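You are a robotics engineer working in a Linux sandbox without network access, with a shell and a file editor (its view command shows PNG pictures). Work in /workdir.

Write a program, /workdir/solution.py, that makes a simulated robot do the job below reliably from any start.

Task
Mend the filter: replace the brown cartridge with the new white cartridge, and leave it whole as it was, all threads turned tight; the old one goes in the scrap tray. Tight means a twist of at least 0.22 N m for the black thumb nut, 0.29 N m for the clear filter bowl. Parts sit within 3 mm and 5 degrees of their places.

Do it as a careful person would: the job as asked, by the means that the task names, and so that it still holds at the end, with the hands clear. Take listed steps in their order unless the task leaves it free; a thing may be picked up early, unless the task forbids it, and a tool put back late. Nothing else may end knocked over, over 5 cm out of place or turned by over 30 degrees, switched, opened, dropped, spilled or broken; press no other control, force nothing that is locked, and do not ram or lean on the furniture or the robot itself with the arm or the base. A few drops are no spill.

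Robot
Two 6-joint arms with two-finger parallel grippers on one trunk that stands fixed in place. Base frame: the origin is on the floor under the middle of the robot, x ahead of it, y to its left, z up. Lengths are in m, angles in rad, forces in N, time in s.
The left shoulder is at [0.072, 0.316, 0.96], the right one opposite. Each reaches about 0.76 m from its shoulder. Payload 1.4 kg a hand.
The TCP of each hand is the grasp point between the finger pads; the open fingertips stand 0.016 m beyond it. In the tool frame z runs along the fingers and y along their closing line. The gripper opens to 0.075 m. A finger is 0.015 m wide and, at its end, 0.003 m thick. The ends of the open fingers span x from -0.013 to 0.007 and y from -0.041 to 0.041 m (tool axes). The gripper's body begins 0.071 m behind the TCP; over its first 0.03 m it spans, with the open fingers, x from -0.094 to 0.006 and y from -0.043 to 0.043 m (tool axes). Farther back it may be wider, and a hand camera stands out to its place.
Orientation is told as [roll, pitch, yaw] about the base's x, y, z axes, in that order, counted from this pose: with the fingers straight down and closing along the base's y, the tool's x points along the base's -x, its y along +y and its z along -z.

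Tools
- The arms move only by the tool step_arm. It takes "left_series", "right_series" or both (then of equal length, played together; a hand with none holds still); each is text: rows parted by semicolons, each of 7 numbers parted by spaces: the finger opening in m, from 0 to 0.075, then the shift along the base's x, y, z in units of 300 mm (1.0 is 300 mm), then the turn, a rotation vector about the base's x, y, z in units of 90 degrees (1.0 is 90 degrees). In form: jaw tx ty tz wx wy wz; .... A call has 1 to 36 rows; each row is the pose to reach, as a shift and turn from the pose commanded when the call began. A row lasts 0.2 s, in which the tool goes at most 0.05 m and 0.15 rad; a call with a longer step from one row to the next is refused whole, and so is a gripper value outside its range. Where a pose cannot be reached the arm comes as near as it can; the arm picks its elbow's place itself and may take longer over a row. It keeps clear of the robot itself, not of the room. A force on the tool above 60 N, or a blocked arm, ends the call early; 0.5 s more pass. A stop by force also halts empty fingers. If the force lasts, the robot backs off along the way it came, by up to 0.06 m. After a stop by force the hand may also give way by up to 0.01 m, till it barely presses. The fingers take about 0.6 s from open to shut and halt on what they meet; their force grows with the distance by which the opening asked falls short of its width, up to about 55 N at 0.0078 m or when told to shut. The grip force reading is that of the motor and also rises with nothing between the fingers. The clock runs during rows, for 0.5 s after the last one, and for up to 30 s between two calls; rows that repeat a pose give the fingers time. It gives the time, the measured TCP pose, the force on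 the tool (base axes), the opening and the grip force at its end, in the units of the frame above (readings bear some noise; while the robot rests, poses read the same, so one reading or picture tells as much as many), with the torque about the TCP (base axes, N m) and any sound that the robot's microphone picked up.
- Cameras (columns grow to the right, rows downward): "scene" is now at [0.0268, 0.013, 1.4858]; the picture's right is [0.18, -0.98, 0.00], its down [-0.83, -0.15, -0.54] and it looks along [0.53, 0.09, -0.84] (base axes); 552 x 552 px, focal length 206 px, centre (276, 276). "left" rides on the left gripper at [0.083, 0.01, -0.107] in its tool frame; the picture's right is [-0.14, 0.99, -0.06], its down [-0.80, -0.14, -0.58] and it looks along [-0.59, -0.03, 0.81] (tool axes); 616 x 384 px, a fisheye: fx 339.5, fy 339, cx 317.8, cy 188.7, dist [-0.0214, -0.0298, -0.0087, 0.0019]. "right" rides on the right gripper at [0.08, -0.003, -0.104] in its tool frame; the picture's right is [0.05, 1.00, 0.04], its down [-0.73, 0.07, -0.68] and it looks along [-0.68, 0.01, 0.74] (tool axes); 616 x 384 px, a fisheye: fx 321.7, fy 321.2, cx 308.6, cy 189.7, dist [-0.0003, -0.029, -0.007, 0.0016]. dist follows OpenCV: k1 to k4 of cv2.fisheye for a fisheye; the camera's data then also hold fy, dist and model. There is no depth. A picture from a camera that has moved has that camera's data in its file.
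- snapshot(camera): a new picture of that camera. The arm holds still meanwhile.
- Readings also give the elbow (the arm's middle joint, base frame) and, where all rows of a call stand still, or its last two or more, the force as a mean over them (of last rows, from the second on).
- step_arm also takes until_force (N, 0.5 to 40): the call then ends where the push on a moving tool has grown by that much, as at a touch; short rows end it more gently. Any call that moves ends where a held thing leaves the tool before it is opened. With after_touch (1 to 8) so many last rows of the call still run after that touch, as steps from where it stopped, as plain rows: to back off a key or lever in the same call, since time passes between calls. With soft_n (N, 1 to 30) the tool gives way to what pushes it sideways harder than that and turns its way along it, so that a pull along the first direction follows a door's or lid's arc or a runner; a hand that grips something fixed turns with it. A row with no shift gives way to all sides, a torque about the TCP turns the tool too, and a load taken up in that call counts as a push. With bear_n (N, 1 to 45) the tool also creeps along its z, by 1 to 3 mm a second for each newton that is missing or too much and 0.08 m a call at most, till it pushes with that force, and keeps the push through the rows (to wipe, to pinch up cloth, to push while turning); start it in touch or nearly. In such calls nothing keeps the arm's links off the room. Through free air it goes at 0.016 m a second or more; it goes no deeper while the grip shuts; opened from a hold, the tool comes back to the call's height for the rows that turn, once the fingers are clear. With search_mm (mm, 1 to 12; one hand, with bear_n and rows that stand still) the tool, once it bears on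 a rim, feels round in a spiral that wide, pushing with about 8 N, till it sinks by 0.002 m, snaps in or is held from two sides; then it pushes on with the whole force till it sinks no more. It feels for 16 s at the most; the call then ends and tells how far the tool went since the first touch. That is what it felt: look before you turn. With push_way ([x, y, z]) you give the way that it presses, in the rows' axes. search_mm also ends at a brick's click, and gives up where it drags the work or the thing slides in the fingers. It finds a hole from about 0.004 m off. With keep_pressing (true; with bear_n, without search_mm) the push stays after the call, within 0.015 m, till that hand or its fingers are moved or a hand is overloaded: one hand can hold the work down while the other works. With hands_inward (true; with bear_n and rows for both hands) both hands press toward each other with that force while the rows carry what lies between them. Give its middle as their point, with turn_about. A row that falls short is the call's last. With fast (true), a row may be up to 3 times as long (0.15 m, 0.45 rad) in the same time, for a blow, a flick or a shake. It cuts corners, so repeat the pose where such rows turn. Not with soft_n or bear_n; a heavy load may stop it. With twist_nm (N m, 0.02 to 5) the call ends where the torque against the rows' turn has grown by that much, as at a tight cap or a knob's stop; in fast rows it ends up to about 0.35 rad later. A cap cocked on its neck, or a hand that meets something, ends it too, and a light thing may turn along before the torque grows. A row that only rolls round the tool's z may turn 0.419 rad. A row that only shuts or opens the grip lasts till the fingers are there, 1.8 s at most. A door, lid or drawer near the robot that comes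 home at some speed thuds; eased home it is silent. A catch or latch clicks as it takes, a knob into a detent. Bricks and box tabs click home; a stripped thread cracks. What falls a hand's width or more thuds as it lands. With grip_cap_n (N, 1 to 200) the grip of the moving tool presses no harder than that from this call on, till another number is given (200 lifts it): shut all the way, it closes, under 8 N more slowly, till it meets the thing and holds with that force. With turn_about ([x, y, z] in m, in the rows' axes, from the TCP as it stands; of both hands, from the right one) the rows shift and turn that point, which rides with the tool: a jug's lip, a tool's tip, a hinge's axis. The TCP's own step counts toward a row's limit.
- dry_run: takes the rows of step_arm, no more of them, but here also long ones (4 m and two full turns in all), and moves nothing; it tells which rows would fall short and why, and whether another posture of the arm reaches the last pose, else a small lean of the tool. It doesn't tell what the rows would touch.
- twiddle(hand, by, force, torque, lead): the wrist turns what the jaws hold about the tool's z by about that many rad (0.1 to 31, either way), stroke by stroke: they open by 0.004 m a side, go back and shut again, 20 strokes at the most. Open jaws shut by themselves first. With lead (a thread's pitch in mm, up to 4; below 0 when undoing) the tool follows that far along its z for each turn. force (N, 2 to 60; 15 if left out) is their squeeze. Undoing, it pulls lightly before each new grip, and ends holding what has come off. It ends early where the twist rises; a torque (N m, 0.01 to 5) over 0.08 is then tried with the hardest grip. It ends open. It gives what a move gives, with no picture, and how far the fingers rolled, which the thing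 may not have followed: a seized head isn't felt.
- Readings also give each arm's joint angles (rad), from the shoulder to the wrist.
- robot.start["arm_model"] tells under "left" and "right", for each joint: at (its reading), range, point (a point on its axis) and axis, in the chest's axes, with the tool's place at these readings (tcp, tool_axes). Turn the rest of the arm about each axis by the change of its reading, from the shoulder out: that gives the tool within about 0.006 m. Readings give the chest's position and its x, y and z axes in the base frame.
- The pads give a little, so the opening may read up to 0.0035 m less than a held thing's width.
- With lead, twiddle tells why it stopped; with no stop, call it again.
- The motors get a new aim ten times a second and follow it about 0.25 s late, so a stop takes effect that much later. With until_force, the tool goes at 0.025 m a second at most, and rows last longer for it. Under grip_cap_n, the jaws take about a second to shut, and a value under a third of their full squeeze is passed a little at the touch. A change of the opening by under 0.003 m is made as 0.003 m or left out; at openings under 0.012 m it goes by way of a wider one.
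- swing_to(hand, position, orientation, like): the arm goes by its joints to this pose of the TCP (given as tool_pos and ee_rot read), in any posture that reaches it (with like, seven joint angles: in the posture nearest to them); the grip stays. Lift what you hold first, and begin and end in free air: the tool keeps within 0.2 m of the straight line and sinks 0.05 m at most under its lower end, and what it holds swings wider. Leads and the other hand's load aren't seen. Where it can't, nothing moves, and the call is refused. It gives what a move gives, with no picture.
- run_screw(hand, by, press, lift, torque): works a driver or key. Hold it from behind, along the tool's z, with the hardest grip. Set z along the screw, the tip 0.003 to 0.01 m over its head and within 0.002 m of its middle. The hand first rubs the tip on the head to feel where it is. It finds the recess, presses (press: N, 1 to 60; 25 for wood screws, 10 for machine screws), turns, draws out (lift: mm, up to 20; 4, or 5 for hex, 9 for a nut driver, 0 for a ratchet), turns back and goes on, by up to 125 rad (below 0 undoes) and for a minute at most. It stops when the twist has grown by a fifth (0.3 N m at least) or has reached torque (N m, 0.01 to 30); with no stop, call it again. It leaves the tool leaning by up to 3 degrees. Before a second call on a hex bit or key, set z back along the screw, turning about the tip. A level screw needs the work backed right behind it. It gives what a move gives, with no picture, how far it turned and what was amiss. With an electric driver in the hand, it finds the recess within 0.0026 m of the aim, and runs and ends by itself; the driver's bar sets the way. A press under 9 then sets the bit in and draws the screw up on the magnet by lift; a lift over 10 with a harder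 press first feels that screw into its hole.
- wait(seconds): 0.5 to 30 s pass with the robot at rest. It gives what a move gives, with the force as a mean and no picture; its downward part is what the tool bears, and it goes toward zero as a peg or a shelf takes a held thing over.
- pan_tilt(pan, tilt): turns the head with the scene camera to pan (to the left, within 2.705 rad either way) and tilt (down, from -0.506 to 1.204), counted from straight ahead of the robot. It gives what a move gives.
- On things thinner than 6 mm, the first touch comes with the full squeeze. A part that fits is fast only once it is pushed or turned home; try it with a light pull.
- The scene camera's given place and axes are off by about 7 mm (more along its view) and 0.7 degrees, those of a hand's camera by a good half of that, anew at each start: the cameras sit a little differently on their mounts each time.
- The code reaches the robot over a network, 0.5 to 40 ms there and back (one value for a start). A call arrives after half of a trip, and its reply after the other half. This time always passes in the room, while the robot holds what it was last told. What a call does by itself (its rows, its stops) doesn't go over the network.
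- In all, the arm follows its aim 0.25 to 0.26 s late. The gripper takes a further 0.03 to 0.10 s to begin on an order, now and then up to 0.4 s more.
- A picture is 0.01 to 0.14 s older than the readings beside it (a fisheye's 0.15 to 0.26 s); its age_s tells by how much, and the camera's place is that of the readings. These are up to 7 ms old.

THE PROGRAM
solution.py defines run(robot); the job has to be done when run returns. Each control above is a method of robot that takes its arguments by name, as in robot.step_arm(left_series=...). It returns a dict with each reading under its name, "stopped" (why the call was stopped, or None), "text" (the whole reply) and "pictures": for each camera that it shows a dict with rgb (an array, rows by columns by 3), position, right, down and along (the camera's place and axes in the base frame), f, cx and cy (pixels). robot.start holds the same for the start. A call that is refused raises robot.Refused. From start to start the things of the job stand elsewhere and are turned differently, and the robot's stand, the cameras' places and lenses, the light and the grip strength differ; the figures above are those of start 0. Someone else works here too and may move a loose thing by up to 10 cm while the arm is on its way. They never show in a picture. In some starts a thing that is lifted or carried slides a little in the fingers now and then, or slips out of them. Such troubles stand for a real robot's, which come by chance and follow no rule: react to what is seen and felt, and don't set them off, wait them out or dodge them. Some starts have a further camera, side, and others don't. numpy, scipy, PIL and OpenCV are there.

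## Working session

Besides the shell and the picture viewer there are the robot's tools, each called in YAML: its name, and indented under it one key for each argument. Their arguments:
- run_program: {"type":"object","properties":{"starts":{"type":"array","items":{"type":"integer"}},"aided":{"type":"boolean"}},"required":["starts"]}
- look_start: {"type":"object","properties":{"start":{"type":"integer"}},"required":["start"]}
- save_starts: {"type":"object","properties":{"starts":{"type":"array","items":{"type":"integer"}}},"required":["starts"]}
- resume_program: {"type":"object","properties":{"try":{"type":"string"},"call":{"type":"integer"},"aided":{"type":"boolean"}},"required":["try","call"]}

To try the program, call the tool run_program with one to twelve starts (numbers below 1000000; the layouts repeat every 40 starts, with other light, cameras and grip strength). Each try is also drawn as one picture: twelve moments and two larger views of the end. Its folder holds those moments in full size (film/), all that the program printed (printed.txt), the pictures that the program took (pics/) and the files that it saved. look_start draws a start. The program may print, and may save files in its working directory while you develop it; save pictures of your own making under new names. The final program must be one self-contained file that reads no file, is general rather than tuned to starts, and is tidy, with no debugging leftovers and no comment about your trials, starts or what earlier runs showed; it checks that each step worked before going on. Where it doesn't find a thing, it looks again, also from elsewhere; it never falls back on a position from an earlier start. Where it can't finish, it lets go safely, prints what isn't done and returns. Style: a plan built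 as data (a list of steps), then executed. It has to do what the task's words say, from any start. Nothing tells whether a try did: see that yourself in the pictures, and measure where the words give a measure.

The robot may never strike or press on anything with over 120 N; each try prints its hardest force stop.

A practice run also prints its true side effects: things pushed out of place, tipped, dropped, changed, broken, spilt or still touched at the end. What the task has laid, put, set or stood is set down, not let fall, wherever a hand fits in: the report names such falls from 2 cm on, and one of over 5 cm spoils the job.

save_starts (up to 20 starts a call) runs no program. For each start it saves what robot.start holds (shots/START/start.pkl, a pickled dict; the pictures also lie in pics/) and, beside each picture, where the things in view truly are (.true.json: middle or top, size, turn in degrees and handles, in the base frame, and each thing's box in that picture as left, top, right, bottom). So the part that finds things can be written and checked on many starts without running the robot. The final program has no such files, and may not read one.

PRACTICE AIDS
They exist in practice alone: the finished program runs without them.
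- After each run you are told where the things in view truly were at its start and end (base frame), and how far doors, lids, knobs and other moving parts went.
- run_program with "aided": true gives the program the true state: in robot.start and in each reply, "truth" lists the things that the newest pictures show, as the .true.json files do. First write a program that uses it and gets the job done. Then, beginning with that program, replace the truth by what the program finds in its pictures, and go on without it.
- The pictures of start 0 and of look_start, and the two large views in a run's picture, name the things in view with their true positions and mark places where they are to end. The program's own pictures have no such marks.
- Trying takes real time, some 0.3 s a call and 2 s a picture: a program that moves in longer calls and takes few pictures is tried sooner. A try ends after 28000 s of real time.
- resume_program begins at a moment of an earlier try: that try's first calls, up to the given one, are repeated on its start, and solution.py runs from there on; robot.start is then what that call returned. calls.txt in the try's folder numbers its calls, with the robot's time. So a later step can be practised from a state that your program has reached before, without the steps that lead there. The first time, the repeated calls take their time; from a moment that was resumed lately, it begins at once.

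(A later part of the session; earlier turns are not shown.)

View /workdir/runs/076_start205/film.png

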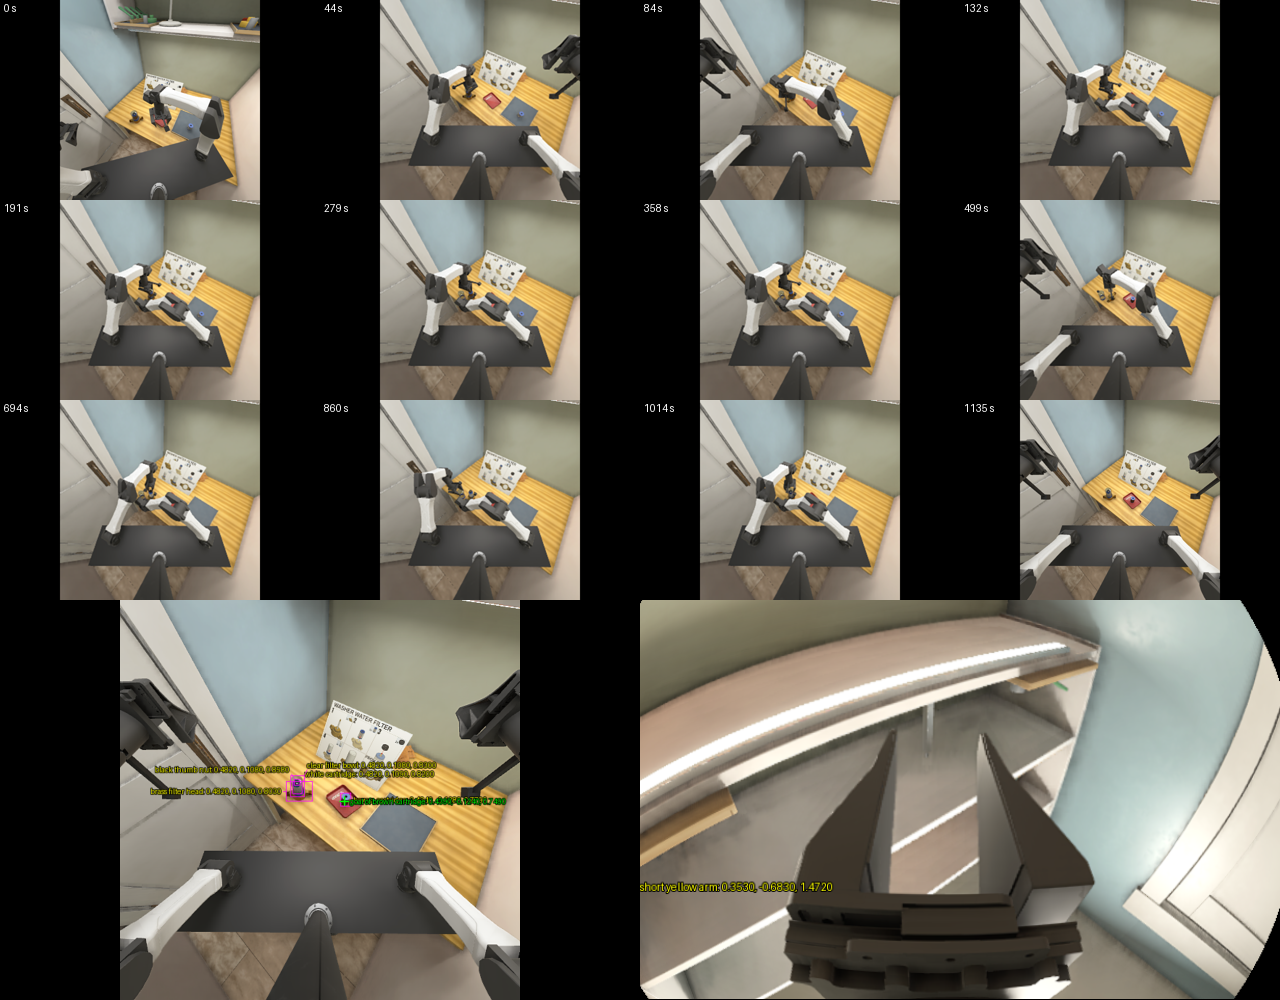

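View /workdir/runs/076_start212/film.png

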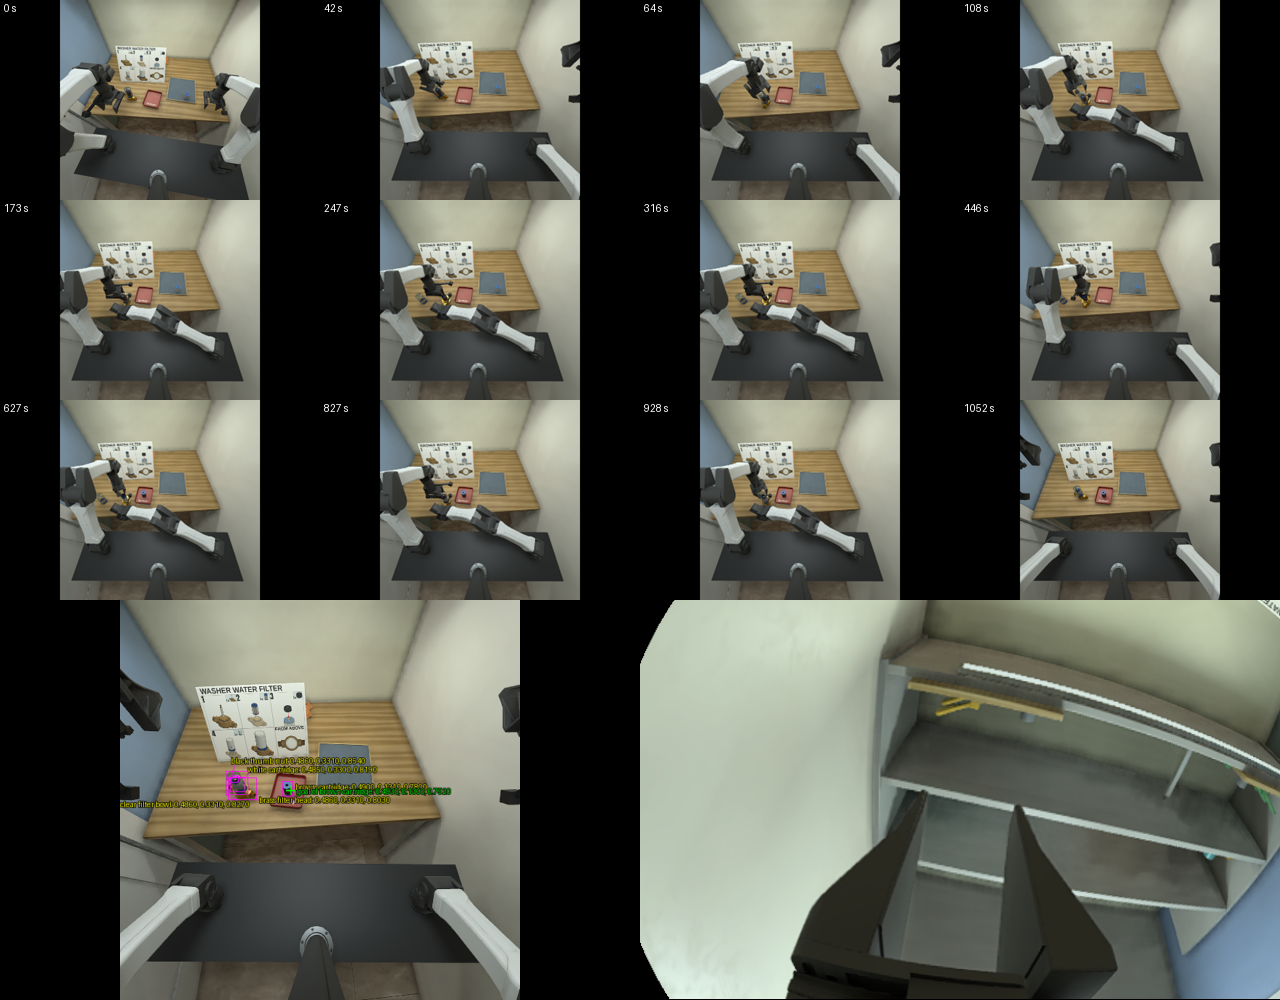

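```bash
cd /workdir && cmp solution.py runs/076_start214/solution.py && echo "solution.py is the tested file"; grep -nE "truth|open\(|pickle|imwrite|np\.(save|load)|start [0-9]" solution.py; grep -n "print(" solution.py; ls runs/076_start205/pics | grep png | tail -75 | tr '\n' ' '; sed -n 290,440p runs/076_start205/calls.txt | cut -c1-70 | awk '{printf "%s | ", $0} NR%3==0{print ""}'
```

```text
solution.py is the tested file
2297:            print(f"The {TITLES[name]} is tightened with {reached:.2f} N m.")
2577:            print(f"Trying to {step.title}: {trouble}")
2585:    print("Not done:", "; ".join(step.title for step in undone if step is not HANDS_AWAY) or HANDS_AWAY.title)
2595:    print("The filter is mended.")
288_left.png 290_left.png 294_left.png 295_right.png 297_left.png 298_right.png 301_left.png 302_right.png 308_left.png 314_left.png 319_left.png 325_left.png 331_left.png 336_left.png 342_left.png 347_left.png 348_right.png 365_left.png 366_right.png 368_left.png 370_left.png 373_left.png 375_left.png 377_left.png 384_left.png 387_left.png 389_left.png 393_left.png 395_left.png 399_left.png 400_right.png 402_left.png 403_right.png 407_left.png 408_right.png 415_left.png 417_left.png 418_left.png 421_left.png 428_left.png 430_left.png 432_left.png 436_left.png 438_left.png 440_left.png 441_right.png 443_left.png 444_right.png 448_left.png 449_right.png 451_left.png 452_right.png 456_left.png 465_left.png 469_right.png 474_left.png 476_left.png 483_left.png 487_right.png 489_right.png 494_right.png 496_left.png 498_left.png 505_left.png 510_left.png 517_left.png 518_right.png 532_left.png 533_right.png 537_right.png 542_left.png 544_left.png 548_left.png 550_left.png 560_left.png 290 726.5 s step_arm | 291 726.5 s snapshot | 292 733.2 s step_arm | 
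293 739.9 s step_arm | 294 746.2 s step_arm | 295 752.4 s step_arm | 
296 752.4 s snapshot | 297 759.6 s step_arm | 298 766.5 s step_arm | 
299 767.3 s step_arm | 300 768.2 s step_arm | 301 768.2 s snapshot | 
302 768.7 s snapshot | 303 773.9 s step_arm | 304 775.1 s step_arm | 
305 776.2 s step_arm | 306 777.3 s step_arm | 307 778.5 s step_arm | 
308 779.6 s step_arm | 309 780.7 s step_arm | 310 781.9 s step_arm | 
311 783.0 s step_arm | 312 784.1 s step_arm | 313 785.3 s step_arm | 
314 786.0 s step_arm | 315 786.8 s step_arm | 316 787.7 s step_arm | 
317 789.6 s step_arm | 318 789.6 s snapshot | 319 790.1 s snapshot | 
320 794.8 s step_arm | 321 794.8 s snapshot | 322 797.2 s step_arm | 
323 797.2 s snapshot | 324 798.7 s step_arm | 325 800.2 s step_arm | 
326 800.3 s snapshot | 327 802.2 s step_arm | 328 802.3 s snapshot | 
329 804.2 s step_arm | 330 804.2 s snapshot | 331 805.7 s step_arm | 
332 807.2 s step_arm | 333 808.5 s step_arm | 334 809.3 s step_arm | 
335 810.2 s step_arm | 336 812.2 s step_arm | 337 812.2 s snapshot | 
338 815.1 s step_arm | 339 815.2 s snapshot | 340 817.5 s step_arm | 
341 817.5 s snapshot | 342 819.0 s step_arm | 343 820.3 s step_arm | 
344 821.9 s step_arm | 345 821.9 s snapshot | 346 825.1 s step_arm | 
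347 825.1 s snapshot | 348 827.6 s step_arm | 349 828.9 s step_arm | 
350 830.3 s step_arm | 351 830.3 s snapshot | 352 830.6 s snapshot | 
353 834.5 s step_arm | 354 834.5 s snapshot | 355 835.5 s snapshot | 
356 838.6 s step_arm | 357 839.9 s step_arm | 358 841.2 s step_arm | 
359 841.3 s snapshot | 360 842.2 s snapshot | 361 845.6 s step_arm | 
362 847.3 s wait | 363 848.1 s step_arm | 364 849.8 s step_arm | 
365 851.4 s step_arm | 366 853.9 s step_arm | 367 853.9 s snapshot | 
368 855.7 s step_arm | 369 855.7 s snapshot | 370 856.3 s snapshot | 
371 860.3 s step_arm | 372 860.3 s snapshot | 373 861.8 s step_arm | 
374 863.4 s step_arm | 375 864.7 s step_arm | 376 865.5 s step_arm | 
377 866.4 s step_arm | 378 868.3 s step_arm | 379 868.4 s snapshot | 
380 872.2 s step_arm | 381 872.3 s snapshot | 382 874.3 s step_arm | 
383 874.3 s snapshot | 384 875.8 s step_arm | 385 877.3 s step_arm | 
386 878.9 s step_arm | 387 878.9 s snapshot | 388 882.4 s step_arm | 
389 882.4 s snapshot | 390 885.9 s step_arm | 391 885.9 s snapshot | 
392 886.2 s snapshot | 393 888.2 s step_arm | 394 888.2 s snapshot | 
395 888.6 s snapshot | 396 892.4 s step_arm | 397 893.7 s step_arm | 
398 895.1 s step_arm | 399 895.1 s snapshot | 400 896.2 s snapshot | 
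401 898.8 s step_arm | 402 898.8 s snapshot | 403 899.9 s snapshot | 
404 903.3 s step_arm | 405 907.6 s step_arm | 406 907.6 s snapshot | 
407 910.5 s wait | 408 911.2 s step_arm | 409 913.0 s step_arm | 
410 913.7 s step_arm | 411 914.4 s step_arm | 412 915.4 s step_arm | 
413 917.4 s step_arm | 414 920.4 s step_arm | 415 920.4 s snapshot | 
416 922.1 s step_arm | 417 923.1 s step_arm | 418 925.0 s step_arm | 
419 925.0 s snapshot | 420 926.9 s step_arm | 421 930.7 s step_arm | 
422 937.6 s step_arm | 423 944.8 s step_arm | 424 944.8 s snapshot | 
425 947.6 s step_arm | 426 947.6 s snapshot | 427 950.2 s wait | 
428 950.9 s step_arm | 429 951.6 s step_arm | 430 953.6 s step_arm | 
431 958.0 s step_arm | 432 958.0 s snapshot | 433 963.0 s step_arm | 
434 970.8 s step_arm | 435 971.5 s step_arm | 436 971.5 s snapshot | 
437 973.8 s step_arm | 438 973.8 s snapshot | 439 975.4 s step_arm | 
440 977.6 s step_arm | 
```

```bash
cd /workdir && P=runs/076_start205/pics && python mont.py /tmp/m205.png 4 0.55 $P/395_left.png $P/400_right.png $P/403_right.png $P/408_right.png $P/415_left.png $P/421_left.png $P/441_right.png $P/449_right.png $P/452_right.png $P/456_left.png $P/469_right.png $P/476_left.png $P/487_right.png $P/496_left.png $P/518_right.png $P/533_right.png && ls -la /tmp/m205.png
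```

```text
-rw-r--r-- 1 agent agent 1708996 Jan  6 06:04 /tmp/m205.png
```

View /tmp/m205.png

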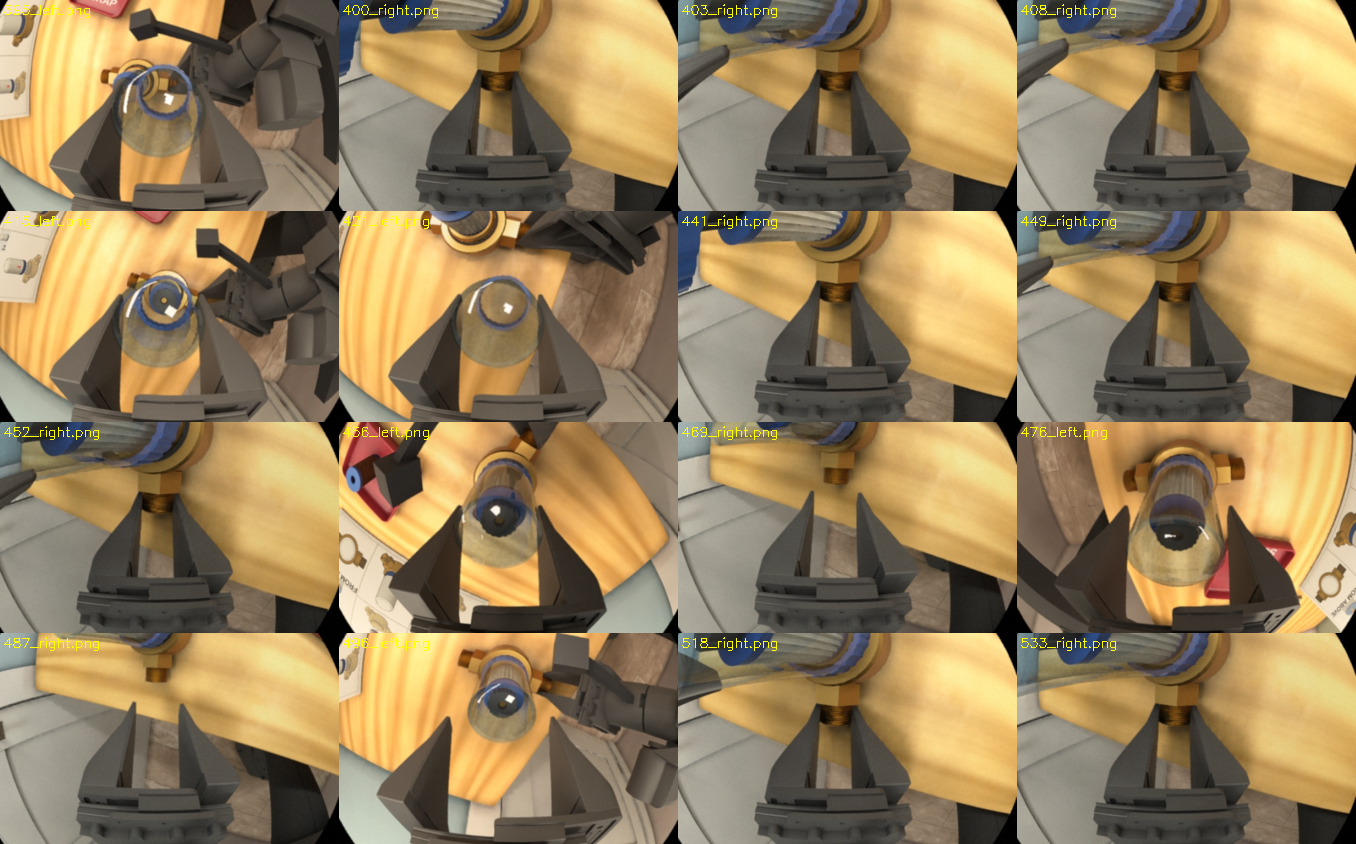

